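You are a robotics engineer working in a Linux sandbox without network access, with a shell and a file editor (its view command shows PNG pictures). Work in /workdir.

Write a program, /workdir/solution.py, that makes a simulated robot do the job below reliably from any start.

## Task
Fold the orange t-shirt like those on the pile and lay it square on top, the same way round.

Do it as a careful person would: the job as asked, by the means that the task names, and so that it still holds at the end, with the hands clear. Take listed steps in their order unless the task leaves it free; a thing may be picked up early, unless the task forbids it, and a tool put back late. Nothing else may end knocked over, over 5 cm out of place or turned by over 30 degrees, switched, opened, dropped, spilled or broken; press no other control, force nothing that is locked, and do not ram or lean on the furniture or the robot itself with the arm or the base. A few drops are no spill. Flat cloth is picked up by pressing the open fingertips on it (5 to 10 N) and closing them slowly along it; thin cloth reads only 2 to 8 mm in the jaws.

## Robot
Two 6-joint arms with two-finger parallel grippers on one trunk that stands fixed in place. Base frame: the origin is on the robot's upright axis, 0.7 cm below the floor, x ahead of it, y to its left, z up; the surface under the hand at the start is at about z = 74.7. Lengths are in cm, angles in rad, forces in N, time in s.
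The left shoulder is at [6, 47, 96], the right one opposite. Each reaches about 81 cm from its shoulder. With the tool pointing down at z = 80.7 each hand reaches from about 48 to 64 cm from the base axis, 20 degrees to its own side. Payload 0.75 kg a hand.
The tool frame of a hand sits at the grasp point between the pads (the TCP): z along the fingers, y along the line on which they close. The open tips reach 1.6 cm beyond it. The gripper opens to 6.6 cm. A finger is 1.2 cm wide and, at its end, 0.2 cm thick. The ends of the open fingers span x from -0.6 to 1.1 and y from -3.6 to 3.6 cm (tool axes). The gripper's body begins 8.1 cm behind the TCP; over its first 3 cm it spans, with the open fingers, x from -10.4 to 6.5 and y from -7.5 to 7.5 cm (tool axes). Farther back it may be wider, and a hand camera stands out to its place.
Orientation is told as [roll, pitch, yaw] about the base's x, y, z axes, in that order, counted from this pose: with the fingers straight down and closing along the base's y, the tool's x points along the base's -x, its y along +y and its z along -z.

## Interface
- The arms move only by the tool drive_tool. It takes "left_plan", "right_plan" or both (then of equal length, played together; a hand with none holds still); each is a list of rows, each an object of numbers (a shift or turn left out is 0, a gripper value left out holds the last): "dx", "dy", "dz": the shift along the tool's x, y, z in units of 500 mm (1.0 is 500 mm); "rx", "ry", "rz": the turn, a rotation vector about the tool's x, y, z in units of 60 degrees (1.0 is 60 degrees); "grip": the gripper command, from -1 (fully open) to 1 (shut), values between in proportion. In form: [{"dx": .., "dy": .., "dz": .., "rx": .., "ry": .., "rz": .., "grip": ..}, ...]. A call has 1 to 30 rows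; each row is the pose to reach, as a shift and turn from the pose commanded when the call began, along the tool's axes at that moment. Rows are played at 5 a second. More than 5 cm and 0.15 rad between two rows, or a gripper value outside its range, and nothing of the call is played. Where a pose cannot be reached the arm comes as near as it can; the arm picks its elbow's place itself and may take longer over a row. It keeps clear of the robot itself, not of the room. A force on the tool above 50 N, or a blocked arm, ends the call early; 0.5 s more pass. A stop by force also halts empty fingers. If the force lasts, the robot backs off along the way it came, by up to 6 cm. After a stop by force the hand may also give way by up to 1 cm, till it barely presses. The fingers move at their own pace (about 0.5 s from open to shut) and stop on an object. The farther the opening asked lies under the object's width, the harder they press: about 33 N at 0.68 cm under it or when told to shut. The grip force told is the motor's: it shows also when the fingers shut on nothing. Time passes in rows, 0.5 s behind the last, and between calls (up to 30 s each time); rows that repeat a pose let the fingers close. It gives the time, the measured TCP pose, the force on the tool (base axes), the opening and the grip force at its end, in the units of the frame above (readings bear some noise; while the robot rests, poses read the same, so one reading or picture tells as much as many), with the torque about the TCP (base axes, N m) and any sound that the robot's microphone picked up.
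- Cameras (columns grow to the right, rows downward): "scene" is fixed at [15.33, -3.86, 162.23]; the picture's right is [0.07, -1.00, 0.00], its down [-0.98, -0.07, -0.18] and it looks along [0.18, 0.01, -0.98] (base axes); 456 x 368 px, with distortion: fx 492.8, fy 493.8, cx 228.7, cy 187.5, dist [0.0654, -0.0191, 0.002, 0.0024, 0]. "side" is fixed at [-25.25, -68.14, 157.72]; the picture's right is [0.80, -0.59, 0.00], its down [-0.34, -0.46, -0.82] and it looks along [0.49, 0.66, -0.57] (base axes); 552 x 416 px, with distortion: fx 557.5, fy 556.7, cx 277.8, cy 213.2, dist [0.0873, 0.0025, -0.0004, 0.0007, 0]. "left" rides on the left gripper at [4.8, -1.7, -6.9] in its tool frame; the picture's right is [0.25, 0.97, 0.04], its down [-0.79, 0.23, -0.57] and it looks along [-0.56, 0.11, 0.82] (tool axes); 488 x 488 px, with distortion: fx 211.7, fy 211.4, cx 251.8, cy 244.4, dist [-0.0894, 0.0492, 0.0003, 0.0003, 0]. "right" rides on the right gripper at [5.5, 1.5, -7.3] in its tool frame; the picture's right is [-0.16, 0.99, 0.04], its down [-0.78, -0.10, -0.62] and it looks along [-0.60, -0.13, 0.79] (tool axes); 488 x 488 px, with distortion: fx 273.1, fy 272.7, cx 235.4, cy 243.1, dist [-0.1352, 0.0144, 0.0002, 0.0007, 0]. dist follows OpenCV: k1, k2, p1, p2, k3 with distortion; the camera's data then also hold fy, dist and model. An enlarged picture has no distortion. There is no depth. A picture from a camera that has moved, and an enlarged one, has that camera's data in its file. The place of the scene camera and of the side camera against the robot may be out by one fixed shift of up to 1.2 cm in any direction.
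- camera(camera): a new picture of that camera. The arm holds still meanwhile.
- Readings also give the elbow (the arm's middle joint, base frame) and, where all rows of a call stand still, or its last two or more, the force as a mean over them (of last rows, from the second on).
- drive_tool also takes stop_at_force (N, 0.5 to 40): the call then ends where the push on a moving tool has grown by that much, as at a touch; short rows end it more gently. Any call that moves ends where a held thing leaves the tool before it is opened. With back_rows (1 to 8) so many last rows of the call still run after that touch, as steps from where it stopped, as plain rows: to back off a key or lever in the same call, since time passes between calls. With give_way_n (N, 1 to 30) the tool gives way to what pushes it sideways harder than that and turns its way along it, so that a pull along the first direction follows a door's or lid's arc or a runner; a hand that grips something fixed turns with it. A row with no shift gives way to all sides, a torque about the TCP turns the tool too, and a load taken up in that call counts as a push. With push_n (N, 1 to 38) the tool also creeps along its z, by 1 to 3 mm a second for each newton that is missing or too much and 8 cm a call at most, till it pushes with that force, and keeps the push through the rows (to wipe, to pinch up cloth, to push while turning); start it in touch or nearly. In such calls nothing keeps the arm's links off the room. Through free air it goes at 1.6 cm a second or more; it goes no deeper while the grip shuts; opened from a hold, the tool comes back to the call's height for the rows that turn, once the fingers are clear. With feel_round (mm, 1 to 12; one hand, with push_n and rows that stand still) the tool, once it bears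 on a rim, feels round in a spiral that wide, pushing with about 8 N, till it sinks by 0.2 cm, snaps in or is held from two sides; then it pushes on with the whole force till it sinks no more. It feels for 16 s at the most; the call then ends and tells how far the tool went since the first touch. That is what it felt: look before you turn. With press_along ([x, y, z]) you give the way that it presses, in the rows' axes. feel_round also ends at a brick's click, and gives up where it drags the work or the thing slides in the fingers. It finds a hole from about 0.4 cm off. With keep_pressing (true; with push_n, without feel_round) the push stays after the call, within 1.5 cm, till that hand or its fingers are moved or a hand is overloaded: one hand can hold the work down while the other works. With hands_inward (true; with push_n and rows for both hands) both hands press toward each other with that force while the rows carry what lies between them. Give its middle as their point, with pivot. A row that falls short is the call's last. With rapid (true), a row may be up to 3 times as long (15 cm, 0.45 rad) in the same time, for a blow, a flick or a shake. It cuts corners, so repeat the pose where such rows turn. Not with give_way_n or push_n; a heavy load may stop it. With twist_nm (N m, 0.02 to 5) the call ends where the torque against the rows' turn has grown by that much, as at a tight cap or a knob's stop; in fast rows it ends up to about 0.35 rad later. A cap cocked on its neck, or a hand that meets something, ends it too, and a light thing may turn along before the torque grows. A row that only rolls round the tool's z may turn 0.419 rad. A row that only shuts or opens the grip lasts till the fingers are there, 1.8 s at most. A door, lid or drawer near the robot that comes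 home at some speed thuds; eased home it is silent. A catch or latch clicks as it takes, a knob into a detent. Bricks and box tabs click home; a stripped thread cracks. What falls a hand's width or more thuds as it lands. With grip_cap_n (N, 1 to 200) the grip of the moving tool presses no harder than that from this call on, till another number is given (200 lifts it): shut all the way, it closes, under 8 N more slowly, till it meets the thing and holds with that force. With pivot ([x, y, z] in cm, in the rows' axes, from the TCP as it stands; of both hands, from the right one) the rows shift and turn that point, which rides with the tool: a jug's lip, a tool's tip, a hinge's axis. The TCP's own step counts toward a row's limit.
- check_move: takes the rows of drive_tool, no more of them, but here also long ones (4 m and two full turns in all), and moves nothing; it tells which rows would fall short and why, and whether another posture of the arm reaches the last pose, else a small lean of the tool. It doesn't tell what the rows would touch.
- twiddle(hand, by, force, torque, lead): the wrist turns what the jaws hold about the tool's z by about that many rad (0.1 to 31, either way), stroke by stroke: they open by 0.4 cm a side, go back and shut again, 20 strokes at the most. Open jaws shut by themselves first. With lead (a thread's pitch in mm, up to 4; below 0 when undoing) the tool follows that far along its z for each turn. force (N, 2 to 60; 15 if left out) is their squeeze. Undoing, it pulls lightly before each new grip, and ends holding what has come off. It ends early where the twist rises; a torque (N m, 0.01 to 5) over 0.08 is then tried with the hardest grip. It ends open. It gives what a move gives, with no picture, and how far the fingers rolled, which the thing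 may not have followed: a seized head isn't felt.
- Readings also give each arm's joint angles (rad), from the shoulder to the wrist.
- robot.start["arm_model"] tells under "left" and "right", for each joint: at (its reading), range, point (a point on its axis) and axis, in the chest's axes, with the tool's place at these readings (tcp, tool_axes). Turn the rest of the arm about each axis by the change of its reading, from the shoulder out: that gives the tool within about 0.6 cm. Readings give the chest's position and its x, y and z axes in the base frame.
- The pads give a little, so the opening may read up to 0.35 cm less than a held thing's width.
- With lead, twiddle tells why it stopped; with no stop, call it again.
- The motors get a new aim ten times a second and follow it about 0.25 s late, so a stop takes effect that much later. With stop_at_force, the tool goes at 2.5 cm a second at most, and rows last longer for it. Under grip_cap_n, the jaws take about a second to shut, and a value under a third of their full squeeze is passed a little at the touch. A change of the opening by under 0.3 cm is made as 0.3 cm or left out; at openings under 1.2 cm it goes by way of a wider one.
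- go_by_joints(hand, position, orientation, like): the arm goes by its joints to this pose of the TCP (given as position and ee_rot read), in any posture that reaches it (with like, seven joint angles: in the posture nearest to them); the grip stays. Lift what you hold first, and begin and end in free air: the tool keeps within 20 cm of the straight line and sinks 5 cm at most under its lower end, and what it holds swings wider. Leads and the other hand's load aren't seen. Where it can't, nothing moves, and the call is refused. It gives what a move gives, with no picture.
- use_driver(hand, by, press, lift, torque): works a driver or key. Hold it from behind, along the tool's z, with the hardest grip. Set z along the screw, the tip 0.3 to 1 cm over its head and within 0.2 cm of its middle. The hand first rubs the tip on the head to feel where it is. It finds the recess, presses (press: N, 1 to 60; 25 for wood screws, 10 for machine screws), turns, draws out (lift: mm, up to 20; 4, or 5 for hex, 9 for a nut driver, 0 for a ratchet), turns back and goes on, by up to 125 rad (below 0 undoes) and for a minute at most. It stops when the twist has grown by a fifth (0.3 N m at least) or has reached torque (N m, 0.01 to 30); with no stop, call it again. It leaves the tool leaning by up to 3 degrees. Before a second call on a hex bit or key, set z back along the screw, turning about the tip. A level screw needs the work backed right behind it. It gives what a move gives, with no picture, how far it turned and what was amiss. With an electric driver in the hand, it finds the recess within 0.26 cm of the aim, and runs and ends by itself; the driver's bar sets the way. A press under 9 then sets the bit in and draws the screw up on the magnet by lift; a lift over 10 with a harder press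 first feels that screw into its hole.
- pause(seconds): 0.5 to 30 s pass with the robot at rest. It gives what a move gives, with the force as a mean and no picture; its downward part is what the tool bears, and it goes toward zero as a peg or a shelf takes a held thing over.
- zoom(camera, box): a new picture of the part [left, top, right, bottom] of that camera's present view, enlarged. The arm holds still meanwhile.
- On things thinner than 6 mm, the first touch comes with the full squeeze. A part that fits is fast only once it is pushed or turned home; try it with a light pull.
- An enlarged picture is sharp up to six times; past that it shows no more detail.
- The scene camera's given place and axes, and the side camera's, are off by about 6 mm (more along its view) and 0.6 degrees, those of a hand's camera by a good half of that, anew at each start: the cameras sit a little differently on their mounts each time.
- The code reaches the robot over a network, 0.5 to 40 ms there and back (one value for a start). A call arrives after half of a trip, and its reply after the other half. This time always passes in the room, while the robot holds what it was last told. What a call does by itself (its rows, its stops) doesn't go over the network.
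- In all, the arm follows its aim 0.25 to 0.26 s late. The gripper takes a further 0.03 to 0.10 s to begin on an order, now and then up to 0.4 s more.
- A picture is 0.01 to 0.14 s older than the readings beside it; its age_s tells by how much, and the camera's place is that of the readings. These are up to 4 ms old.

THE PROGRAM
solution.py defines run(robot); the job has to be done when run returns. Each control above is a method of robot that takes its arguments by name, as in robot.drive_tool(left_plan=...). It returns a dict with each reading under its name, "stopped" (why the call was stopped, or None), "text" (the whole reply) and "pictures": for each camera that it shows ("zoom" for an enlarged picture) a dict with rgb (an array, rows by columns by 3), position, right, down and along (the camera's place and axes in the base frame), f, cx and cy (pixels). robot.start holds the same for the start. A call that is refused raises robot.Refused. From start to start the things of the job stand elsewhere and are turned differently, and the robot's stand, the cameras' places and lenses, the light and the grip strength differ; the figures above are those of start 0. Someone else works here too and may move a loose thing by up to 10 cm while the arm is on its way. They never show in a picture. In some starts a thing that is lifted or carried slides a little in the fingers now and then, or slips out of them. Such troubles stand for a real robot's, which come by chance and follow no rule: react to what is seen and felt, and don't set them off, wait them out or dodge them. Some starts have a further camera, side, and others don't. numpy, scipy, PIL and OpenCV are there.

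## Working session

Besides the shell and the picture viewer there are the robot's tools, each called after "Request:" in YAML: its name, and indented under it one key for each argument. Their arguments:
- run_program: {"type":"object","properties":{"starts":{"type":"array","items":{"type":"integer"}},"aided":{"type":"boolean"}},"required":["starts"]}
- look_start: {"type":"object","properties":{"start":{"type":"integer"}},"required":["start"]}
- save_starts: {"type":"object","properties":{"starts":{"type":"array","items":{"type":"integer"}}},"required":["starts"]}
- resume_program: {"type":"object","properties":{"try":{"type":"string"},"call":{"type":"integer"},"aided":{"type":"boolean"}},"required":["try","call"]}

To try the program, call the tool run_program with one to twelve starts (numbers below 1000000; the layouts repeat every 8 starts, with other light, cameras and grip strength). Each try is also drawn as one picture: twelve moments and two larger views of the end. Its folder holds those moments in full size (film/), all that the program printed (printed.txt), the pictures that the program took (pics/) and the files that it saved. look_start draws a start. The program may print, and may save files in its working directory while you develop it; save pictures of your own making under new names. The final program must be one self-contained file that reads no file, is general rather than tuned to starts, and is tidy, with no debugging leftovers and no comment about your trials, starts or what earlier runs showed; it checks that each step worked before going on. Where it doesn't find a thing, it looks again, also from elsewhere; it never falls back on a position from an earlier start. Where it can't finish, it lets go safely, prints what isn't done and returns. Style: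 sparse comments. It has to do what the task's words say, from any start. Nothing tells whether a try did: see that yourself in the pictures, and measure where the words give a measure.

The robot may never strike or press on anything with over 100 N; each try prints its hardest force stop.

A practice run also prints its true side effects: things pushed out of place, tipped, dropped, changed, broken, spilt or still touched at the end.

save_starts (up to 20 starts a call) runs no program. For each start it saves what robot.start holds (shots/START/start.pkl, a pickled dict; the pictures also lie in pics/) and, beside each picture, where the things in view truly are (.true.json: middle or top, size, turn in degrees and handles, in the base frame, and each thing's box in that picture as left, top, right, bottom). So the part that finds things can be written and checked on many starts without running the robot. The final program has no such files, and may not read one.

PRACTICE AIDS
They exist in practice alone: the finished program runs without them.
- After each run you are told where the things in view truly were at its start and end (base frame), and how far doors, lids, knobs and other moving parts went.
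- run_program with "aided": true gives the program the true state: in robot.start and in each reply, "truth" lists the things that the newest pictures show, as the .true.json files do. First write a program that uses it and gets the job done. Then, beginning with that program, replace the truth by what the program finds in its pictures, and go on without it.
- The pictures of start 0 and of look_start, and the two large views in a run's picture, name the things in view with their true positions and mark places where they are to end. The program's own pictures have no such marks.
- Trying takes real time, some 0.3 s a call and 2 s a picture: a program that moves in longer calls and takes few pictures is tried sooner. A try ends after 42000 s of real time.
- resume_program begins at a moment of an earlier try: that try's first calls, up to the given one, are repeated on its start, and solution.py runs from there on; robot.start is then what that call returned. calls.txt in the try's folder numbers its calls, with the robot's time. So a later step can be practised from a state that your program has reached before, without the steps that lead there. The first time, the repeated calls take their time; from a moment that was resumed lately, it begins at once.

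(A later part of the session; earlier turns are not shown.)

```bash
cd /workdir; diff solution.py v11/solution_final.py && echo same; for k in 200 201 202 203 204 205 206 207 208 209; do echo "== $k"; cat runs/057_start$k/printed.txt 2>/dev/null | head -20; tail -1 runs/057_start$k/calls.txt 2>/dev/null | cut -c1-150; ls runs/057_start$k | grep -c pkl; done
```

```text
same
== 200
515 537.3 s drive_tool
19
== 201
Setback: a hand has no hold of the cloth
619 679.2 s drive_tool
24
== 202
Setback: the shirt sticks out from the pile
Setback: the shirt does not lie square
Setback: a sleeve is not folded in
Setback: a hand has no hold of the cloth
86
== 203
Setback: the shirt is not folded to size
Setback: a hand has no hold of the cloth
Setback: an arm could not follow
1652 1728.8 s drive_tool
61
== 204
Setback: the shirt sticks out from the pile
1088 1181.5 s drive_tool
41
== 205
Setback: the sides are not folded to width
Setback: a hand has no hold of the cloth
Setback: the shirt sticks out from the pile
Setback: a hand has no hold of the cloth
Setback: the shirt sticks out from the pile
78
== 206
Setback: the sides are not folded to width
Setback: a hand has no hold of the cloth
1032 1110.0 s drive_tool
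39
== 207
Setback: a hand has no hold of the cloth
Setback: the shirt does not lie square
Setback: the shirt sticks out from the pile
Setback: the shirt sticks out from the pile
82
== 208
593 637.6 s drive_tool
21
== 209
Setback: the hem sticks out beyond the collar
Setback: the hem sticks out beyond the collar
Setback: the sides are not folded to width
90
```

View /workdir/m.png

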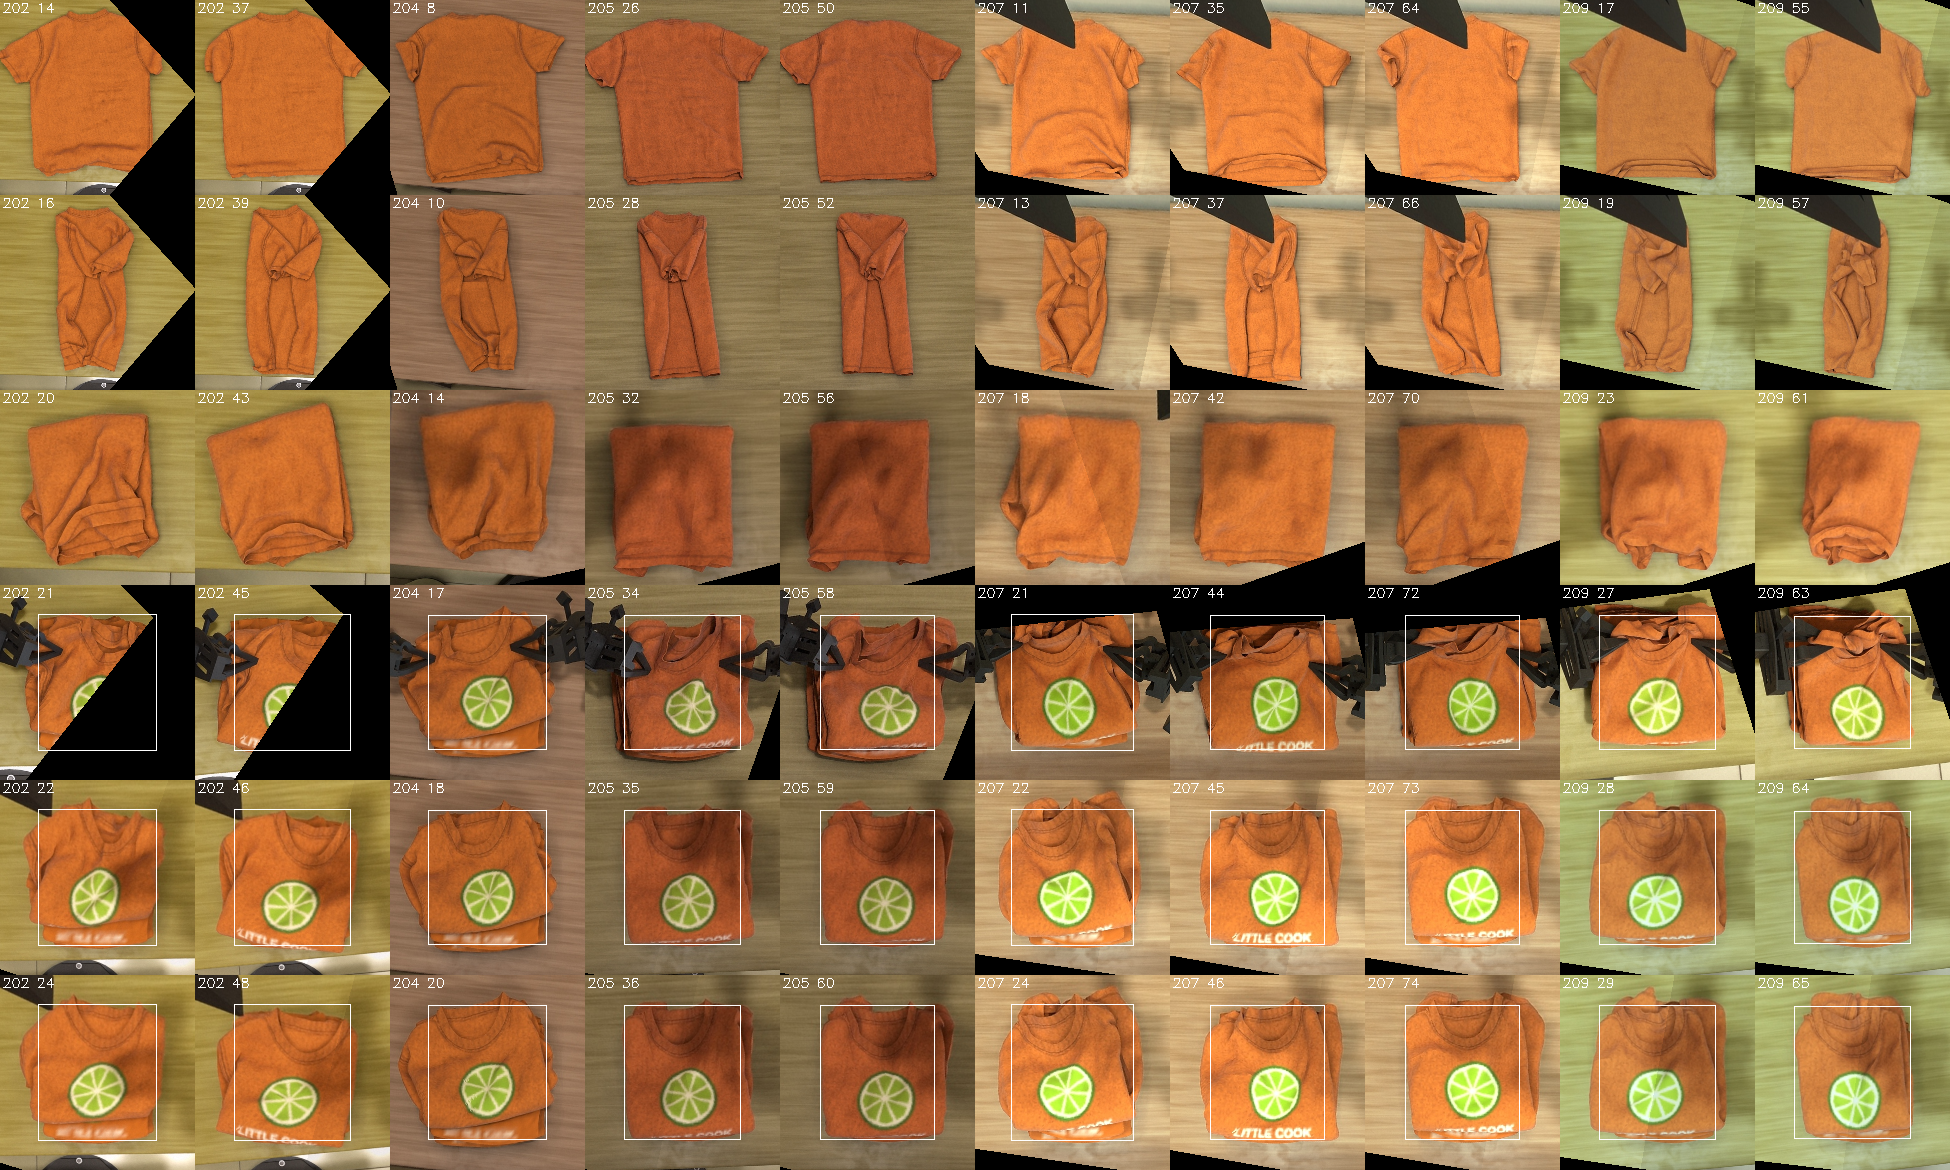

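```bash
cd /workdir/dev; cat last.py off.py t_ends.py t_ahead.py; ls ../runs | cut -c1-3 | sort | uniq -c | tail; for k in 200 201 202 203 204 205 206 207 208 209; do echo -n "$k: "; ls ../runs/057_start$k/look*.pkl | sed 's/.*look//; s/.pkl//; s/_\(..\).*/\1/' | tr '\n' ' '; echo; done; df -h /workdir | tail -1
```

```text
exec(open('/workdir/dev/off.py').read())
import re
# last.py RUN px spec,spec.. [starts]: a column per start; spec = tag:size[:index]; best view
def best(d,c,size,px,h,ang=0):
    V=load_views(d); g=c+np.moveaxis(np.mgrid[size/2:-size/2:px*1j,size/2:-size/2:px*1j],0,-1)@frame(ang); out=[]
    for v in V:
        rays=np.float32(v.rays(g.reshape(-1,2),d['z']+h)).reshape(px,px,3); im=np.zeros((px,px,3),'u1')
        for t in v.tiles:
            u,w=project(t,rays); ok=(u>1)&(w>1)&(u<t['rgb'].shape[1]-2)&(w<t['rgb'].shape[0]-2); im[ok]=cv2.remap(t['rgb'],u,w,cv2.INTER_LINEAR)[ok]
        k=px//8; out.append(((im.max(2)>35)[k:-k,k:-k].mean()-.25*distance(v.origin[:2],c)/(v.origin[2]-d['z'])+.03*(v.tool is None),im))
    return np.ascontiguousarray(max(out,key=lambda o:o[0])[1][...,::-1])
if __name__=='__main__':
  px=int(sys.argv[2]); cols=[]
  for D in sorted(sum((glob.glob(f'/workdir/runs/{r}_*') for r in sys.argv[1].split(',')),[])):
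    k=D.split('start')[-1]
    if sys.argv[4:] and k not in sys.argv[4:]: continue
    fs=sorted(glob.glob(D+'/look*.pkl'),key=lambda f:int(f.split('/look')[1].split('_')[0])); tags=[f.split('_')[-1][:-4] for f in fs]; ims=[]
    for spec in sys.argv[3].split(','):
        tag,size,*i=spec.split(':'); m=[f for f,t,n in zip(fs,tags,tags[1:]+['']) if (t==tag and (n!=tag or tag!='packet')) or (tag=='flat' and t=='open' and n=='half')]
        try: f=m[int(i[0]) if i else -1]
        except IndexError: ims.append(np.zeros((px,px,3),'u1')); continue
        d=pickle.load(open(f,'rb')); mk=np.unpackbits(d['mask']).reshape(GRID.shape[:2])>0
        top=tag in('lain','top','clear','pushed'); c=d['pile']['centre'] if top or not mk.any() else (GRID[mk].max(0)+GRID[mk].min(0))/2
        im=best(d,c,float(size),px,7 if top else 1,d['pile']['angle'] if top else 0); cv2.putText(im,k+' '+f.split('look')[-1][:-4],(2,12),0,.45,(255,255,255),1); ims.append(im)
    if any(i.any() for i in ims): cols.append(np.vstack(ims))
  n=int(os.environ.get('COLS',len(cols))); cols+=[cols[0]*0]*(-len(cols)%n)
  cv2.imwrite('/workdir/m.png',np.vstack([np.hstack(cols[i:i+n]) for i in range(0,len(cols),n)]))
import os,sys,glob; os.makedirs('/tmp/mock',exist_ok=True); os.chdir('/tmp/mock')
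for _f in ('motion','vision','scene','shirt','job'): exec(compile(open(f'/workdir/dev/{_f}.py').read(),_f+'.py','exec'))
def load_views(d):
    V=[]
    for tiles,tool,e in d['views']:
        v=View([{**t,'rgb':cv2.imdecode(t['rgb'],1)} for t in tiles],tool); v.error=e; V.append(v)
    return V
def load_look(f,full=False):
    d=pickle.load(open(f,'rb')); p=d['pile']; d['pile']=Block(p['centre'],p['angle'],p['length'],p['width'],p['height'])
    if full:
        V=load_views(d); top=polygon(d['table'])
        for v in V: v.classify(d['z'],top)
        s=Sight(V,d['z'],top,d['pile'])
    else:
        s=Sight.__new__(Sight); s.mask=np.unpackbits(d['mask']).reshape(GRID.shape[:2])>0; s.area=area(s.mask)
        s.depth=blur(ndimage.distance_transform_edt(s.mask)-ndimage.distance_transform_edt(~s.mask),.3)/SCALE
    d['im']=cv2.imread(f[:-3]+'jpg'); d['tee']=next((t for t in d['truth'] if 'own_corners' in t),None)
    if not full:
        c=chroma(d['im'][...,::-1]); s.green=morph((c[...,0]<-.02)&(c[...,1]>.2),cv2.MORPH_CLOSE,.6)&s.mask
    return s,d
def line(im,pts,col,closed=True): cv2.polylines(im,[np.round(to_pixels(pts)*16).astype('i4')],closed,col,1,cv2.LINE_AA,4)
def dot(im,p,col,r=2): cv2.circle(im,tuple(np.round(to_pixels(p[:2])).astype(int).tolist()),r,col,-1)
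def sheet(ims,cols,sc=1,box=(52,-26)):
    ims=[cv2.resize(i[30:360,(64-box[0])*5:(64-box[1])*5],None,fx=sc,fy=sc,interpolation=cv2.INTER_AREA if sc<1 else cv2.INTER_CUBIC) for i in ims]; ims+=[ims[0]*0]*(-len(ims)%cols)
    cv2.imwrite('/workdir/m.png',np.vstack([np.hstack(ims[i:i+cols]) for i in range(0,len(ims),cols)]))
def text(im,s,row=0): cv2.putText(im,s,(66,48+18*row),0,.55,(255,255,255),3); cv2.putText(im,s,(66,48+18*row),0,.55,(0,0,0),1)
import sys; A=sys.argv[1:]
exec(open('off.py').read())
exec(open('/workdir/dev/stack.py').read().split('class Stacker')[0])
def top(d):
    t=Top.__new__(Top); p=d['pile']; t.pile=Block(p['centre'],p['angle'],p['length'],p['width'],p['height']); t.table=polygon(d['table']); t.level=d['z']+t.pile.height+2; t.half=np.array([t.pile.length,t.pile.width])/2; return t
R=[]
for D in sorted(sum((glob.glob(f'/workdir/runs/{r}_*') for r in A),[])):
    fs=sorted(glob.glob(D+'/look*.pkl'),key=lambda f:int(f.split('/look')[1].split('_')[0])); tags=[f.split('_')[-1][:-4] for f in fs]
    for i,t in enumerate(tags[:-1]):
        if t=='packet': pk=fs[i]
        if t=='lain' and tags[i+1]=='top':
            b,l,n=(pickle.load(open(f,'rb')) for f in (pk,fs[i],fs[i+1])); T=top(b)
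            def ends(V):
                S=T.silhouette(V); return np.array([S[:,0].max(),-S[:,0].min()])-T.half[0]
            b['views']=b['views'][:1]; Vl=load_views(l); Vn=load_views(n)
            e0,e1,e2=ends(load_views(b)),ends(Vl),ends(Vn); lime=T.print_in(Vl)[0]
            tee=next(x for x in n['truth'] if 'own_corners' in x); xs=np.sort(T.pile.pose.local(np.array(tee['corners'])[:,:2])[:,0])
            print(D[-3:],'eye',Vl[0].origin.round(),'bare',e0,'held',e1,'final',e2,'lime %.1f'%lime,'true mid %.1f'%xs.mean(),flush=True)
            R.append([*e0,*e1,*e2,lime,xs.mean()])
np.save('/tmp/ends.npy',R)
import glob,re,sys,numpy as np
num=lambda s:[float(x) for x in re.findall(r'-?\d+\.?\d*|nan',s)]
R=[]
for d in sorted(sum((glob.glob(f'../runs/{r}_*') for r in sys.argv[1:]),[])):
    L=open(d+'/log.txt').read().split('\n'); first=False
    for l in L:
        if l.startswith('packet'): size=num(l.split('size')[1])[:2]
        if l.startswith('pile'): pile=num(l)
        if l.startswith('AIM'): first=True; bare=pile
        if l.startswith('MISPLACED'): mp=num(l)
        if l.startswith(' slabs'): sl=num(l)
        if l.startswith(' true'): tr=num(l)
        if l.startswith('LOOK'): tr=None; neck=num(l.split('area')[1])[13:15]
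        if l.startswith('CHECK') and first:
            first=False; c=num(l)
            if tr is None: print(d[-3:],'no truth',size,c[:4],c[4:8]); continue
            C=np.reshape(tr[:8],(4,2)); xs=np.sort(C[:,0]); ys=np.sort(C[:,1]); P=np.reshape(tr[8:16],(4,2))
            print(d[-3:],'L %.1f W %.1f pileL %.1f'%(*size,bare[3]),'slab-box %.1f %.1f'%(sl[0]-bare[0],sl[1]-bare[1]),'held %.1f lime %.1f %.1f'%(mp[0]-.4,c[4],c[5]),'rear %.1f front %.1f neck %.1f'%(xs[:2].mean(),xs[2:].mean(),tr[16]),'seen front %.1f rear %.1f'%(c[0],c[2]),'| left %.1f right %.1f'%(ys[2:].mean(),ys[:2].mean()),'seen %.1f %.1f'%(c[1],c[3]))
     12 048
     12 049
      1 050
      1 051
      1 052
     12 053
     12 054
     12 055
     12 056
     10 057
200: 00op 01op 02op 03gl 04op 05gl 06op 07op 08gl 09op 10op 11op 12gl 13pa 14pa 15pa 16gl 17pa 18pu 
201: 00op 01op 02op 03op 04gl 05op 06gl 07op 08gl 09op 10gl 11op 12gl 13op 14op 15op 16gl 17op 18op 19pa 20gl 21gl 22pa 23pu 
202: 00op 01op 02op 03gl 04op 05gl 06op 07gl 08op 09gl 10op 11op 12gl 13op 14op 15op 16op 17gl 18pa 19op 20op 21gl 22op 23op 24op 25op 26pa 27pa 28op 29op 30gl 31op 32gl 33op 34op 35gl 36op 37op 38op 39op 40gl 41pa 42pa 43pa 44gl 45gl 46pa 47pa 48pa 49pa 50pa 51pa 52op 53op 54gl 55op 56gl 57op 58gl 59op 60gl 61op 62op 63gl 64op 65gl 66op 67gl 68op 69gl 70op 71op 72op 73op 74op 75op 76op 77gl 78op 79gl 80op 81gl 82op 83op 84gl 85op 
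203: 00op 01op 02gl 03op 04gl 05op 06op 07gl 08op 09op 10op 11op 12op 13gl 14pa 15pa 16pa 17pa 18op 19op 20gl 21op 22gl 23op 24gl 25op 26gl 27op 28gl 29op 30op 31gl 32op 33gl 34op 35op 36op 37op 38gl 39op 40op 41gl 42op 43op 44op 45op 46op 47gl 48pa 49pa 50pa 51gl 52gl 53pa 54pa 55pu 56pu 57pu 58pu 59pu 60pu 
204: 00op 01op 02op 03gl 04op 05op 06op 07gl 08op 09op 10op 11gl 12op 13op 14pa 15gl 16gl 17gl 18op 19op 20op 21pa 22pa 23op 24op 25gl 26op 27gl 28op 29op 30op 31op 32gl 33pa 34pa 35pa 36gl 37gl 38pa 39pa 40pu 
205: 00op 01op 02op 03gl 04op 05gl 06op 07op 08op 09gl 10op 11gl 12op 13op 14op 15op 16op 17op 18gl 19op 20op 21gl 22op 23gl 24op 25gl 26op 27op 28op 29gl 30pa 31pa 32pa 33gl 34gl 35pa 36pa 37pa 38pa 39op 40op 41gl 42op 43op 44gl 45op 46gl 47op 48op 49gl 50op 51op 52op 53gl 54pa 55pa 56pa 57gl 58gl 59pa 60pa 61pa 62pa 63op 64op 65gl 66op 67op 68gl 69op 70op 71op 72op 73gl 74pa 75pa 76pa 77gl 
206: 00op 01op 02op 03gl 04op 05gl 06op 07gl 08op 09gl 10op 11op 12op 13op 14op 15gl 16op 17gl 18op 19gl 20op 21op 22gl 23op 24op 25gl 26op 27op 28op 29gl 30pa 31pa 32pa 33pa 34gl 35gl 36op 37pu 38pu 
207: 00op 01op 02op 03gl 04op 05gl 06op 07op 08gl 09op 10op 11op 12op 13op 14gl 15op 16op 17pa 18op 19gl 20gl 21gl 22op 23op 24op 25pa 26pa 27op 28op 29gl 30op 31gl 32op 33op 34gl 35op 36op 37op 38gl 39pa 40pa 41pa 42pa 43gl 44gl 45pa 46pa 47pa 48pa 49op 50op 51gl 52op 53gl 54op 55gl 56op 57gl 58op 59gl 60op 61gl 62op 63op 64op 65op 66op 67gl 68pa 69pa 70pa 71gl 72gl 73op 74op 75pa 76pa 77op 78op 79gl 80op 81gl 
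208: 00op 01op 02op 03gl 04op 05op 06gl 07op 08op 09op 10op 11gl 12pa 13pa 14pa 15gl 16gl 17op 18pa 19pu 20pu 
209: 00op 01op 02op 03gl 04op 05op 06gl 07op 08gl 09op 10gl 11op 12op 13gl 14op 15op 16gl 17op 18op 19op 20gl 21pa 22pa 23pa 24gl 25gl 26gl 27gl 28op 29pa 30pa 31pa 32op 33op 34gl 35op 36gl 37op 38op 39op 40gl 41op 42gl 43op 44op 45gl 46op 47gl 48op 49gl 50op 51op 52gl 53op 54gl 55op 56op 57op 58gl 59pa 60pa 61pa 62gl 63gl 64pa 65pa 66pa 67pa 68op 69op 70gl 71op 72gl 73op 74op 75gl 76op 77op 78op 79op 80op 81op 82op 83gl 84op 85gl 86op 87op 88op 89gl 
/dev/vda        252G   21G   61G  25% /
```

```bash
cd /workdir/runs; for d in 056_*; do echo "== $d"; grep -E "^(CHECK|MISPLACED|AIM|SETBACK|PASSED|PRE|ends| true|drawn|held|real)" $d/log.txt | cut -c1-230; done | head -330
```

```text
== 056_start156
drawn 10.474815041785487 true [8.97 0.89] seen -8.724815041785487 short 1.75 moves []
held 6.399999999999997 [ 8.93 -9.93]
held 4.600000000000003 [  9.5  -10.37]
AIM [ 3.4   0.   -0.06]
 true [[-8.9, -9.9], [7.5, -9.5], [5.7, 8.2], [-9.0, 8.8]] pile [[-9.0, -9.1], [11.5, -7.0], [11.6, 8.4], [-9.2, 9.3]] neck [ 5.22 -1.19] thick 6.6
MISPLACED lime [ 1.41 -1.82 -0.06] waist -0.3 sides [ 9.44 -9.29] [  9.45 -11.01] bounds [-1.26 -0.29] [False  True]
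AIM [ 1.99  1.5  -0.01]
 true [[-10.8, 9.9], [-10.1, -9.2], [6.2, -7.6], [4.1, 9.8]] pile [[-9.0, -9.1], [11.5, -7.0], [11.7, 8.4], [-9.1, 9.3]] neck [3.39 0.27] thick 6.7
MISPLACED lime [ 0.05 -0.55 -0.04] waist 0.2 sides [ 9.44 -9.29] [ 10.68 -10.3 ] bounds [-0.04  0.42] [ True  True]
 true [[-10.5, 10.0], [-10.4, -9.2], [9.1, -7.4], [6.2, 10.3]] pile [[-9.1, -9.3], [11.5, -7.1], [11.8, 8.3], [-9.0, 9.4]] neck [8.13 0.33] thick 3.8
CHECK [-0.6  1.2] [-0.36  1.52] [-0.48 -0.56 -0.04 -1.04] [2.25 5.25 0.34]
PRE the shirt does not lie evenly
 true [[-10.8, 9.9], [-10.4, -9.3], [8.6, -9.2], [6.0, 11.1]] pile [[-9.1, -9.3], [8.7, -9.9], [11.7, 8.4], [-9.1, 9.3]] neck [ 9.54 -0.38] thick 3.9
CHECK [-0.4   1.97] [-0.16  1.52] [-0.41 -0.48 -0.02 -0.72] [1.65 5.25 0.24]
PRE the shirt sticks out from the pile
 true [[-11.1, 10.2], [-10.2, -9.1], [8.4, -8.9], [6.1, 11.3]] pile [[-9.2, -9.2], [8.7, -9.9], [11.6, 8.4], [-9.3, 9.4]] neck [ 9.52 -0.18] thick 2.9
CHECK [-0.63  2.29] [0.15 1.3 ] [-0.44  0.2   0.04  0.68] [1.65 5.1  0.24]
SETBACK the shirt sticks out from the pile
 true [[-11.1, 10.2], [-10.2, -9.1], [8.4, -8.9], [6.1, 11.3]] pile [[-9.2, -9.2], [8.7, -9.9], [11.6, 8.4], [-9.3, 9.4]] neck [ 9.52 -0.18] thick 2.9
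 true [[-12.3, 36.5], [-11.1, 19.4], [3.5, 23.2], [3.0, 34.3]] pile [[-9.3, -9.1], [8.8, -9.9], [11.7, 8.4], [-9.1, 9.4]] neck [ 0.72 26.56] thick 3.1
SETBACK a hand has no hold of the cloth
real 8542.804255485535
== 056_start157
SETBACK an arm could not follow
drawn 6.035821611475612 true [4.63 0.7 ] seen -4.4858216114756075 short 1.5500000000000043 moves [-1.2  -1.05 -0.9  -1.   -1.1  -1.15 -1.1 ]
held 6.200000000000001 [ 8.23 -9.9 ]
AIM [ 5.    0.   -0.06]
 true [[-9.4, 10.9], [-8.5, -10.7], [10.1, -7.9], [8.3, 8.0]] pile [[-9.5, 8.9], [-11.3, -7.2], [9.4, -9.4], [11.2, 9.1]] neck [ 9.   -0.63] thick 5.6
MISPLACED lime [ 2.1  -1.35 -0.02] waist -0.0 sides [ 9.66 -9.21] [10.8  nan] bounds [-0. nan] [ True False]
AIM [ 2.9   0.74 -0.04]
 true [[-11.4, 11.8], [-10.8, -10.2], [8.1, -7.5], [6.9, 7.9]] pile [[-9.4, 8.9], [-8.6, -9.7], [9.4, -9.4], [11.2, 9.1]] neck [ 7.6  -0.72] thick 5.4
MISPLACED lime [-0.07 -0.87 -0.04] waist 0.9 sides [ 9.66 -9.21] [11.66   nan] bounds [0.86  nan] [ True False]
 true [[-11.5, 12.2], [-11.1, -10.1], [9.1, -8.0], [7.0, 9.3]] pile [[-9.5, 8.9], [-8.7, -9.7], [9.3, -9.4], [11.2, 9.1]] neck [ 7.7  -1.12] thick 4.6
CHECK [-1.05  2.1 ] [1.51 1.18] [-0.66 -0.77 -0.07 -1.61] [2.1  5.1  0.31]
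PRE the shirt sticks out from the pile
 true [[-12.6, 12.4], [-10.8, -10.1], [9.2, -5.9], [6.6, 11.6]] pile [[-9.5, 8.9], [-8.5, -9.8], [9.5, -9.4], [11.3, 9.2]] neck [8.71 2.18] thick 3.4
CHECK [-1.05  3.07] [2.07 1.16] [-1.24  1.28  0.05  1.88] [1.35 4.2  0.16]
SETBACK the shirt sticks out from the pile
 true [[-12.5, 12.5], [-10.9, -10.0], [9.2, -6.0], [6.7, 11.6]] pile [[-9.4, 9.0], [-8.6, -9.7], [9.4, -9.5], [11.4, 9.1]] neck [8.71 2.14] thick 3.4
 true [[-11.8, 28.9], [-0.2, 19.2], [10.5, 31.0], [0.8, 40.9]] pile [[-9.7, 8.6], [-8.5, -9.9], [9.7, -9.3], [11.2, 9.3]] neck [ 1.24 25.41] thick 3.2
drawn 9.4501045403198 true [8.89 0.53] seen -8.800104540319792 short 0.6500000000000075 moves [-1.15 -1.05 -1.05 -1.   -0.9  -0.8  -0.7 ]
held 6.1 [ 8.8  -8.93]
AIM [ 4.9   0.   -0.06]
 true [[-9.9, 9.4], [-7.5, -11.0], [10.7, -7.7], [9.6, 8.4]] pile [[-8.8, -9.4], [9.0, -9.6], [11.5, 8.5], [-9.1, 9.2]] neck [8.29 1.79] thick 5.7
MISPLACED lime [ 0.41 -1.25  0.08] waist -0.6 sides [ 9.87 -8.93] [  9.87 -10.87] bounds [-0.35 -0.65] [False  True]
 true [[-9.7, 9.5], [-7.6, -11.0], [11.6, -8.1], [11.1, 8.1]] pile [[-8.9, -9.5], [8.9, -9.6], [11.7, 8.6], [-9.1, 9.2]] neck [9.55 1.08] thick 4.1
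CHECK [ 1.35 -0.11] [-0.    1.53] [ 0.79 -1.16  0.06 -0.44] [2.25 4.95 0.28]
 true [[-9.9, 9.5], [-7.5, -11.1], [11.4, -8.8], [11.2, 8.1]] pile [[-8.8, -9.6], [9.0, -9.6], [11.7, 8.6], [-9.2, 9.1]] neck [10.03  1.31] thick 3.2
CHECK [1.36 0.06] [-0.03  1.52] [ 0.93 -0.73  0.1   0.47] [2.4  4.8  0.19]
PASSED
 true [[-10.2, 9.2], [-7.5, -11.2], [11.9, -7.8], [10.7, 8.6]] pile [[-9.0, 8.8], [-8.8, -9.6], [9.1, -9.3], [11.2, 9.0]] neck [9.81 1.61] thick 3.2
real 7792.286356925964
== 056_start158
drawn 9.035662217254437 true [6.8  0.07] seen -6.685662217254435 short 2.3500000000000023 moves [-0.2 -0.1]
held 6.400000000000002 [ 9.83 -9.97]
AIM [ 5.2   0.   -0.06]
 true [[-13.7, -5.8], [5.0, -9.8], [8.2, 8.7], [-11.7, 12.3]] pile [[-9.1, -9.2], [9.0, -9.6], [11.4, 8.6], [-9.1, 9.4]] neck [7.72 1.31] thick 3.9
MISPLACED lime [-1.19  2.08 -0.06] waist 1.4 sides [8.65  nan] [11.79   nan] bounds [1.35  nan] [ True False]
AIM [ 6.39 -1.05 -0.01]
 true [[-12.6, -7.7], [6.1, -10.9], [8.7, 8.1], [-11.6, 11.2]] pile [[-8.9, -9.3], [8.9, -9.6], [11.4, 8.6], [-9.0, 9.3]] neck [8.61 0.4 ] thick 3.7
MISPLACED lime [-0.42  0.69 -0.04] waist 0.6 sides [8.65  nan] [11.05   nan] bounds [0.62  nan] [ True False]
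 true [[-12.8, -7.4], [7.9, -11.0], [10.3, 8.2], [-11.4, 11.4]] pile [[-9.0, -9.3], [9.0, -9.6], [11.7, 8.6], [-9.0, 9.5]] neck [ 9.6  -0.31] thick 3.2
CHECK [-0.63  0.99] [1.96 1.59] [-0.78  0.53 -0.04  0.05] [1.8  4.8  0.21]
PASSED
 true [[-12.2, 9.9], [-12.1, -8.6], [8.9, -10.5], [9.6, 9.0]] pile [[-9.7, 8.0], [-8.2, -10.0], [9.9, -8.7], [10.8, 9.5]] neck [9.67 0.38] thick 3.1
real 4768.864565610886
== 056_start159
drawn 8.064600499263687 true [7.7  0.43] seen -7.714600499263675 short 0.3500000000000121 moves [-0.8  -0.7  -0.75 -0.75 -0.65 -0.65 -0.65]
held 5.700000000000001 [ 8.4 -8.6]
AIM [ 4.5   0.   -0.06]
 true [[-12.2, 5.7], [-9.0, -13.9], [9.6, -8.5], [7.3, 6.0]] pile [[-9.7, 9.4], [-9.1, -9.2], [9.0, -9.9], [11.8, 8.2]] neck [6.13 0.71] thick 5.4
MISPLACED lime [ 0.01 -2.52  0.22] waist -3.0 sides [ 9.94 -8.95] [  9.94 -12.88] bounds [ 0.02 -2.97] [False  True]
AIM [ 4.49  0.61 -0.24]
 true [[-11.3, 8.4], [-10.7, -11.7], [8.3, -9.0], [7.6, 6.8]] pile [[-9.0, 9.2], [-9.1, -9.2], [9.1, -9.9], [11.7, 8.3]] neck [6.13 1.01] thick 5.6
MISPLACED lime [-0.14 -0.75  0.1 ] waist -1.3 sides [ 9.94 -8.95] [  9.87 -11.21] bounds [-0.05 -1.29] [False  True]
 true [[-11.3, 8.4], [-11.0, -11.8], [8.8, -9.4], [9.0, 6.7]] pile [[-9.1, 9.2], [-9.2, -9.2], [9.1, -9.9], [11.8, 8.3]] neck [8.42 0.53] thick 3.6
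CHECK [-0.26 -0.  ] [0.28 1.78] [-0.39 -0.8   0.1   0.4 ] [1.95 4.8  0.26]
 true [[-11.9, 8.6], [-10.7, -11.9], [9.5, -9.4], [6.9, 9.3]] pile [[-9.2, 9.1], [-9.2, -9.2], [9.2, -9.9], [11.8, 8.3]] neck [7.77 2.16] thick 3.3
CHECK [-0.19  1.07] [0.47 1.78] [-0.39  0.18  0.17  2.22] [1.65 4.35 0.18]
PASSED
 true [[-11.5, 9.2], [-11.4, -11.0], [9.2, -9.9], [7.2, 8.6]] pile [[-8.5, 9.7], [-9.7, -8.6], [9.0, -10.1], [12.0, 8.0]] neck [7.94 1.56] thick 3.4
real 4971.39070391655
== 056_start160
SETBACK a hand has no hold of the cloth
SETBACK a hand has no hold of the cloth
drawn 8.059103303810993 true [9.6  0.02] seen -13.409103303810996 short 0 moves []
held 6.0 [  9.7  -10.03]
AIM [ 4.8   0.   -0.06]
 true [[-7.1, -11.0], [10.6, -10.3], [9.8, 8.6], [-9.8, 9.5]] pile [[-9.0, -9.4], [8.8, -9.6], [11.7, 8.6], [-9.2, 9.2]] neck [7.93 0.12] thick 5.5
MISPLACED lime [0.04 0.06 0.12] waist -0.4 sides [ 8.8  -9.48] [  9.93 -10.79] bounds [-0.47 -0.39] [ True  True]
AIM [ 4.76 -0.96 -0.16]
 true [[-7.9, -11.1], [10.2, -11.9], [10.3, 8.3], [-8.7, 9.9]] pile [[-9.0, -9.5], [8.8, -9.6], [11.7, 8.6], [-9.2, 9.2]] neck [ 8.51 -1.63] thick 7.9
MISPLACED lime [ 0.91 -0.36  0.04] waist -0.6 sides [ 8.8  -9.48] [  9.78 -11.01] bounds [-0.62 -0.61] [ True  True]
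 true [[-7.2, -11.8], [11.6, -11.7], [13.2, 6.8], [-8.6, 9.2]] pile [[-8.2, -10.1], [9.6, -9.0], [11.0, 9.6], [-10.0, 8.4]] neck [11.65 -1.41] thick 3.7
CHECK [3.25 0.18] [-0.18  2.89] [ 1.36 -0.75  0.   -0.75] [2.85 4.95 0.21]
SETBACK the shirt sticks out from the pile
 true [[-6.3, 10.4], [-9.9, -9.9], [8.9, -14.0], [14.3, 3.7]] pile [[-7.5, 10.4], [-10.5, -7.8], [7.5, -10.9], [12.7, 7.0]] neck [11.1  -3.99] thick 3.5
real 9453.052357912064
== 056_start161
drawn 7.941787203269104 true [6.61 0.68] seen -6.991787203269096 short 0.9500000000000082 moves []
held 5.799999999999995 [ 8.67 -8.47]
AIM [ 4.6   0.   -0.06]
 true [[-14.1, 8.0], [-12.1, -11.6], [5.1, -7.5], [6.2, 6.2]] pile [[-8.6, -9.5], [9.0, -9.3], [11.4, 8.9], [-9.5, 8.7]] neck [3.71 1.89] thick 4.7
MISPLACED lime [-2.7  -0.53  0.02] waist -0.4 sides [10.35   nan] [10.35   nan] bounds [ 0. nan] [False False]
AIM [ 7.3   0.27 -0.08]
 true [[-11.9, 8.2], [-9.5, -11.9], [8.4, -6.6], [8.5, 7.1]] pile [[-8.7, -9.7], [8.9, -9.4], [11.2, 9.0], [-8.8, 8.7]] neck [5.98 2.5 ] thick 4.8
MISPLACED lime [ 0.08 -0.44  0.  ] waist -0.4 sides [10.35   nan] [10.48   nan] bounds [0.13  nan] [False False]
 true [[-9.6, -11.8], [9.8, -8.3], [10.1, 8.0], [-11.9, 8.3]] pile [[-8.7, -9.7], [9.0, -9.4], [11.4, 9.0], [-8.8, 8.7]] neck [6.43 1.52] thick 3.5
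CHECK [-0.38  0.02] [0.77 2.55] [-0.54 -0.07  0.11  1.25] [1.5  4.95 0.3 ]
PRE the shirt sticks out from the pile
 true [[-12.1, 8.3], [-9.7, -11.8], [8.8, -9.4], [9.9, 8.2]] pile [[-8.8, -9.8], [9.0, -9.4], [11.3, 9.0], [-8.9, 8.7]] neck [7.1  2.16] thick 3.4
CHECK [-0.67  0.11] [0.79 2.38] [-0.62  0.37  0.14  2.05] [1.2  4.8  0.23]
PRE the shirt sticks out from the pile
 true [[-9.9, -11.5], [8.6, -9.3], [9.9, 8.3], [-12.4, 8.7]] pile [[-9.0, -9.6], [9.1, -9.5], [11.4, 9.0], [-8.9, 8.8]] neck [6.79 2.34] thick 3.0
CHECK [-0.85  0.6 ] [1.01 2.15] [-1.07  1.48  0.21  4.  ] [1.35 4.35 0.29]
SETBACK the shirt does not lie square
 true [[-9.9, -11.5], [8.6, -9.3], [9.9, 8.3], [-12.4, 8.7]] pile [[-9.0, -9.6], [9.1, -9.5], [11.4, 9.0], [-8.9, 8.8]] neck [6.79 2.34] thick 3.0
 true [[-14.4, 23.6], [-1.1, 19.8], [4.4, 31.6], [-8.7, 36.9]] pile [[-9.0, -9.5], [9.1, -9.4], [11.4, 9.1], [-9.0, 8.7]] neck [-1.01 30.39] thick 4.6
drawn 8.974371453115285 true [7.7  0.38] seen -7.424371453115279 short 1.550000000000006 moves [-0.35 -0.35 -0.45]
held 6.0 [ 8.33 -8.03]
AIM [ 4.8   0.   -0.06]
 true [[-14.1, 6.6], [-12.2, -10.8], [8.8, -5.6], [5.0, 7.5]] pile [[-8.7, -9.6], [8.8, -9.5], [11.3, 8.8], [-9.0, 8.8]] neck [5.2  1.72] thick 4.4
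MISPLACED lime [-2.6  -1.61   nan] waist -1.3 sides [10.66   nan] [10.66   nan] bounds [2.09  nan] [False False]
AIM [ 7.4   0.5  -0.13]
 true [[-11.7, 7.6], [-9.7, -9.9], [11.8, -5.9], [7.1, 9.1]] pile [[-8.7, -9.7], [8.8, -9.4], [11.2, 9.0], [-8.8, 8.6]] neck [7.71 1.68] thick 5.2
MISPLACED lime [ 0.97 -1.13   nan] waist -0.9 sides [10.66   nan] [10.66   nan] bounds [2.09  nan] [False False]
 true [[-11.6, 7.7], [-9.9, -9.9], [12.5, -6.9], [10.1, 9.1]] pile [[-8.9, -9.7], [9.0, -9.3], [11.3, 9.3], [-8.8, 8.6]] neck [9.65 1.09] thick 3.9
CHECK [2.06 0.04] [0.23 0.69] [ 0.42 -0.57  0.14  1.11] [2.1  5.25 0.22]
 true [[-11.9, 7.8], [-9.7, -9.9], [12.5, -6.6], [9.8, 9.7]] pile [[-8.9, -9.8], [9.1, -9.4], [11.2, 9.2], [-9.0, 8.6]] neck [9.37 2.48] thick 3.8
CHECK [2.04 1.45] [0.23 0.5 ] [0.54 0.21 0.2  2.61] [1.65 5.1  0.2 ]
SETBACK the shirt does not lie square
 true [[-11.6, -7.7], [11.1, -8.8], [11.6, 7.6], [-9.3, 10.0]] pile [[-10.9, -7.7], [7.2, -10.8], [12.8, 7.0], [-7.0, 10.2]] neck [9.57 0.4 ] thick 4.2
real 9133.182256698608
== 056_start162
SETBACK a hand has no hold of the cloth
SETBACK the sides are not folded to width
drawn 9.450435368662387 true [10.19  0.56] seen -10.100435368662383 short -0.6499999999999968 moves []
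held 5.800000000000006 [ 9.43 -9.67]
AIM [ 4.6   0.   -0.06]
 true [[-9.7, -7.3], [10.7, -7.9], [11.2, 5.9], [-6.7, 12.1]] pile [[-8.9, -9.4], [11.7, -6.9], [11.7, 8.4], [-9.6, 9.1]] neck [ 5.81 -0.64] thick 7.6
MISPLACED lime [ 0.37  1.85 -0.2 ] waist 2.6 sides [11.01 -7.83] [12.42   nan] bounds [2.6 nan] [ True False]
AIM [ 4.23 -0.32  0.1 ]
 true [[-8.8, -9.9], [11.7, -7.5], [9.4, 6.3], [-8.9, 10.1]] pile [[-11.4, -6.6], [8.9, -9.9], [11.8, 8.4], [-9.6, 9.1]] neck [ 5.04 -0.03] thick 6.0
MISPLACED lime [-0.59  0.19 -0.1 ] waist 0.2 sides [11.01 -7.83] [11.35   nan] bounds [1.53  nan] [False False]
 true [[-9.0, -9.7], [12.0, -8.0], [9.1, 7.6], [-8.6, 10.3]] pile [[-9.0, -9.1], [8.9, -9.9], [11.9, 8.5], [-9.5, 9.3]] neck [ 9.17 -0.96] thick 5.3
CHECK [0.63 0.9 ] [0.29 0.49] [-0.77  0.3  -0.03 -0.06] [2.85 5.4  0.29]
 true [[-8.8, -9.8], [12.3, -8.1], [8.9, 8.4], [-8.9, 10.2]] pile [[-9.0, -9.2], [9.1, -9.8], [11.7, 8.6], [-9.6, 9.2]] neck [10.18 -0.14] thick 4.3
CHECK [0.89 1.29] [0.26 0.49] [-0.47  0.39  0.01  0.51] [2.4  4.95 0.18]
PASSED
 true [[-8.7, 10.2], [-9.5, -9.4], [12.0, -8.6], [9.3, 7.8]] pile [[-9.1, 9.7], [-9.7, -8.6], [8.7, -10.1], [11.9, 8.2]] neck [10.39 -0.75] thick 4.1
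real 7172.949330568314
== 056_start163
drawn 9.447980879468048 true [9.21 0.1 ] seen -8.99798087946805 short 0.4499999999999975 moves [0.1  0.1  0.1  0.1  0.15]
held 6.3000000000000025 [ 8.87 -8.9 ]
AIM [ 5.1   0.   -0.06]
 true [[-8.6, 10.9], [-11.1, -7.9], [8.5, -9.8], [10.4, 6.8]] pile [[-9.6, 9.2], [-8.9, -9.5], [9.3, -9.8], [11.6, 8.6]] neck [ 9.49 -1.  ] thick 4.6
MISPLACED lime [ 0.68  0.71 -0.18] waist 1.6 sides [ 9.21 -9.93] [10.88 -9.93] bounds [ 1.6  -0.64] [ True False]
AIM [4.42 0.54 0.08]
 true [[-10.9, 9.5], [-10.7, -9.7], [8.8, -8.7], [9.1, 8.0]] pile [[-9.5, 9.3], [-8.9, -9.5], [9.2, -9.8], [11.5, 8.6]] neck [8.9  0.31] thick 4.2
MISPLACED lime [ 0.01  0.27 -0.04] waist 1.1 sides [ 9.21 -9.93] [10.41 -9.93] bounds [ 1.13 -0.64] [ True False]
 true [[-10.7, 9.6], [-10.9, -9.6], [10.0, -8.8], [10.0, 8.5]] pile [[-9.4, 9.4], [-9.0, -9.4], [9.2, -9.9], [11.6, 8.5]] neck [9.4  0.01] thick 3.6
CHECK [-0.08  0.67] [ 0.58 -0.26] [-0.32  0.21 -0.06 -0.51] [2.55 4.8  0.32]
PRE the shirt does not lie evenly
 true [[-10.7, 9.6], [-10.9, -9.6], [10.1, -9.6], [10.1, 8.9]] pile [[-9.5, 9.4], [-9.0, -9.4], [9.3, -9.9], [11.6, 8.6]] neck [9.6 0.1] thick 3.1
CHECK [-0.18  0.68] [ 0.4  -0.27] [-0.12  0.1  -0.04 -0.38] [2.1  4.8  0.22]
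 true [[-10.8, 9.3], [-10.9, -9.8], [10.1, -9.6], [10.1, 9.0]] pile [[-9.6, 9.3], [-9.1, -9.5], [9.2, -9.9], [11.6, 8.6]] neck [9.5 0.2] thick 3.0
CHECK [-0.18  0.86] [ 0.39 -0.5 ] [-0.19 -0.1  -0.04 -0.58] [1.65 4.65 0.18]
PASSED
 true [[-10.6, -10.3], [11.1, -8.7], [9.6, 9.6], [-10.8, 8.8]] pile [[-8.8, -10.0], [9.9, -9.0], [10.7, 9.5], [-8.8, 8.6]] neck [9.59 0.41] thick 3.2
 true [[-9.7, -10.2], [11.0, -8.7], [9.8, 9.5], [-10.9, 8.9]] pile [[-7.8, -9.7], [9.8, -9.2], [10.8, 9.3], [-9.0, 8.8]] neck [9.63 0.5 ] thick 3.2
real 5377.595285177231
== 056_start164
drawn 8.604537605641912 true [8.99 0.44] seen -13.954537605641912 short 0 moves []
held 6.400000000000002 [ 10.4 -10.5]
AIM [ 5.2   0.   -0.06]
 true [[-10.1, 7.8], [-7.7, -11.1], [11.9, -10.5], [10.0, 8.7]] pile [[-9.1, 9.5], [-9.3, -9.2], [11.3, -7.1], [11.8, 8.1]] neck [ 9.91 -1.61] thick 5.6
MISPLACED lime [ 0.39 -3.22  0.04] waist -0.9 sides [10.61 -8.11] [ 10.61 -11.17] bounds [ 0.31 -0.87] [False  True]
AIM [ 4.81  1.41 -0.09]
 true [[-10.2, 9.7], [-8.4, -9.3], [11.1, -9.5], [9.8, 10.3]] pile [[-9.0, 9.5], [-9.2, -9.2], [8.3, -9.9], [11.6, 8.3]] neck [ 9.52 -0.03] thick 5.3
MISPLACED lime [-0.07 -1.33  0.  ] waist 0.7 sides [10.61 -8.11] [10.88 -9.57] bounds [0.58 0.73] [False  True]
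 true [[-9.9, 9.8], [-8.8, -9.2], [11.6, -10.3], [12.1, 10.2]] pile [[-9.1, 9.6], [-9.4, -9.1], [8.4, -10.0], [11.9, 8.1]] neck [10.96 -0.74] thick 3.7
CHECK [1.29 1.81] [-0.66  0.84] [-0.12 -1.28  0.06 -0.56] [2.25 4.65 0.16]
PASSED
 true [[-10.0, 9.7], [-9.0, -9.3], [11.5, -10.5], [12.1, 10.0]] pile [[-8.7, 9.9], [-9.7, -8.7], [8.4, -10.1], [11.8, 8.0]] neck [10.85 -1.03] thick 3.5
real 5256.1292951107025
== 056_start165
drawn 10.02308010705731 true [10.45  0.14] seen -10.67308010705731 short -0.6499999999999986 moves [-0.8  -0.7  -0.75 -0.6  -0.55 -0.5  -0.6 ]
held 6.600000000000001 [  9.9 -10. ]
AIM [ 5.4   0.   -0.06]
 true [[-8.1, 9.0], [-6.3, -11.1], [12.1, -7.8], [11.4, 9.8]] pile [[-9.1, 9.3], [-8.9, -9.5], [9.0, -9.6], [11.5, 8.7]] neck [9.81 0.73] thick 5.6
MISPLACED lime [ 1.12 -1.24   nan] waist -0.2 sides [10.04 -8.83] [ 10.04 -10.56] bounds [-0.31 -0.21] [False  True]
AIM [ 4.28  0.47 -0.07]
 true [[-9.5, 9.6], [-7.7, -10.7], [10.3, -7.3], [10.2, 10.7]] pile [[-9.2, 9.2], [-9.0, -9.5], [9.0, -9.7], [11.3, 8.7]] neck [9.31 0.93] thick 5.8
MISPLACED lime [-0.1  -0.49 -0.1 ] waist -0.3 sides [10.04 -8.83] [ 10.24 -10.69] bounds [-0.11 -0.34] [False  True]
 true [[-9.4, 9.7], [-7.9, -10.6], [10.1, -9.1], [11.0, 10.7]] pile [[-9.2, 9.3], [-9.1, -9.3], [8.9, -9.6], [11.6, 8.6]] neck [10.61  0.72] thick 4.8
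CHECK [1.28 0.94] [0.07 1.15] [-0.06 -0.44 -0.04 -0.92] [2.4  4.65 0.21]
PASSED
 true [[-8.9, 10.1], [-8.7, -10.1], [9.7, -9.8], [11.6, 9.9]] pile [[-7.9, 9.8], [-9.7, -8.9], [8.3, -10.2], [11.8, 8.0]] neck [10.59 -0.04] thick 4.7
real 4593.038963794708
== 056_start166
drawn 5.05098796734935 true [4.29 0.38] seen -4.6009879673493455 short 0.4500000000000046 moves []
held 6.300000000000001 [ 9.13 -9.3 ]
AIM [ 5.1   0.   -0.06]
 true [[-13.8, -8.8], [4.4, -9.7], [6.8, 8.6], [-12.5, 10.8]] pile [[-9.1, -9.3], [8.9, -9.7], [11.4, 8.6], [-9.3, 9.2]] neck [ 4.28 -1.15] thick 4.6
MISPLACED lime [-2.12  0.17 -0.12] waist 1.1 sides [10.96 -7.69] [11.57 -9.28] bounds [1.72 0.57] [ True  True]
AIM [7.22 0.44 0.04]
 true [[-11.8, -9.6], [7.4, -9.4], [7.9, 9.0], [-11.7, 10.1]] pile [[-8.5, -9.3], [8.9, -9.6], [11.1, 8.6], [-9.4, 9.1]] neck [ 6.77 -0.9 ] thick 4.0
MISPLACED lime [ 0.34 -0.2  -0.06] waist 0.2 sides [10.96 -7.69] [11.3  -9.63] bounds [1.45 0.22] [False  True]
 true [[-12.3, -9.4], [8.8, -10.1], [10.2, 8.9], [-11.5, 10.3]] pile [[-8.8, -9.1], [8.8, -9.7], [11.5, 8.7], [-9.4, 9.3]] neck [ 9.68 -1.12] thick 3.2
CHECK [0.54 1.  ] [1.81 0.57] [-0.01 -0.37 -0.06 -1.09] [1.5  5.4  0.22]
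 true [[-12.3, -9.5], [8.8, -10.3], [10.0, 9.1], [-11.7, 10.2]] pile [[-8.7, -9.3], [8.9, -9.8], [11.4, 8.7], [-9.5, 9.1]] neck [ 9.77 -0.92] thick 2.6
CHECK [0.34 1.  ] [1.76 0.41] [-0.02 -0.37 -0.06 -1.09] [1.5  5.25 0.18]
PASSED
 true [[-11.3, 10.7], [-12.9, -8.8], [8.3, -10.6], [10.5, 8.5]] pile [[-8.5, 9.6], [-9.3, -8.7], [8.5, -10.0], [11.8, 8.3]] neck [ 9.87 -1.58] thick 2.5
real 5155.7266166210175
== 056_start167
drawn 9.99512288804318 true [10.09  1.46] seen -10.245122888043182 short -0.2500000000000018 moves [-1.2  -1.2  -1.15 -1.15 -1.2  -1.15 -1.25]
held 6.099999999999998 [ 9.1 -9.2]
AIM [ 4.9   0.   -0.06]
 true [[-13.0, 6.5], [-9.0, -13.8], [9.7, -9.2], [7.0, 6.3]] pile [[-9.7, 9.4], [-8.9, -9.2], [11.6, -7.2], [11.9, 8.0]] neck [6.42 0.54] thick 6.0
MISPLACED lime [-0.04 -2.49  0.2 ] waist -1.2 sides [10.53 -8.21] [ 10.53 -11.95] bounds [-0.22 -1.2 ] [False  True]
AIM [ 4.94 -0.27 -0.22]
 true [[-11.8, 8.5], [-10.4, -12.5], [7.0, -11.3], [7.8, 6.0]] pile [[-9.5, 9.4], [-9.0, -9.1], [9.0, -10.0], [11.8, 8.1]] neck [ 6.79 -0.47] thick 5.6
MISPLACED lime [-0.26 -1.69  0.06] waist -0.4 sides [10.53 -8.21] [ 10.53 -11.15] bounds [-0.22 -0.4 ] [False  True]
 true [[-11.9, 8.5], [-10.6, -12.4], [9.0, -10.1], [9.0, 7.0]] pile [[-9.6, 9.4], [-9.1, -9.1], [9.0, -10.1], [11.9, 8.1]] neck [ 8.67 -1.31] thick 4.9
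CHECK [-0.44  0.35] [0.49 1.82] [-0.62 -1.79  0.08 -0.83] [1.8  4.95 0.23]
 true [[-12.2, 8.5], [-10.5, -12.3], [8.8, -10.7], [8.8, 7.5]] pile [[-9.7, 9.4], [-9.1, -9.1], [9.0, -10.0], [11.9, 8.1]] neck [ 8.59 -0.71] thick 3.7
CHECK [-0.61  0.36] [0.65 1.46] [-0.52 -1.47  0.1  -0.27] [1.65 4.2  0.19]
PASSED
 true [[-12.0, 8.6], [-10.7, -12.1], [8.9, -10.8], [8.8, 7.3]] pile [[-9.2, 9.5], [-9.0, -8.8], [9.2, -9.7], [11.6, 8.4]] neck [ 8.81 -0.96] thick 3.5
real 5469.344379663467
```

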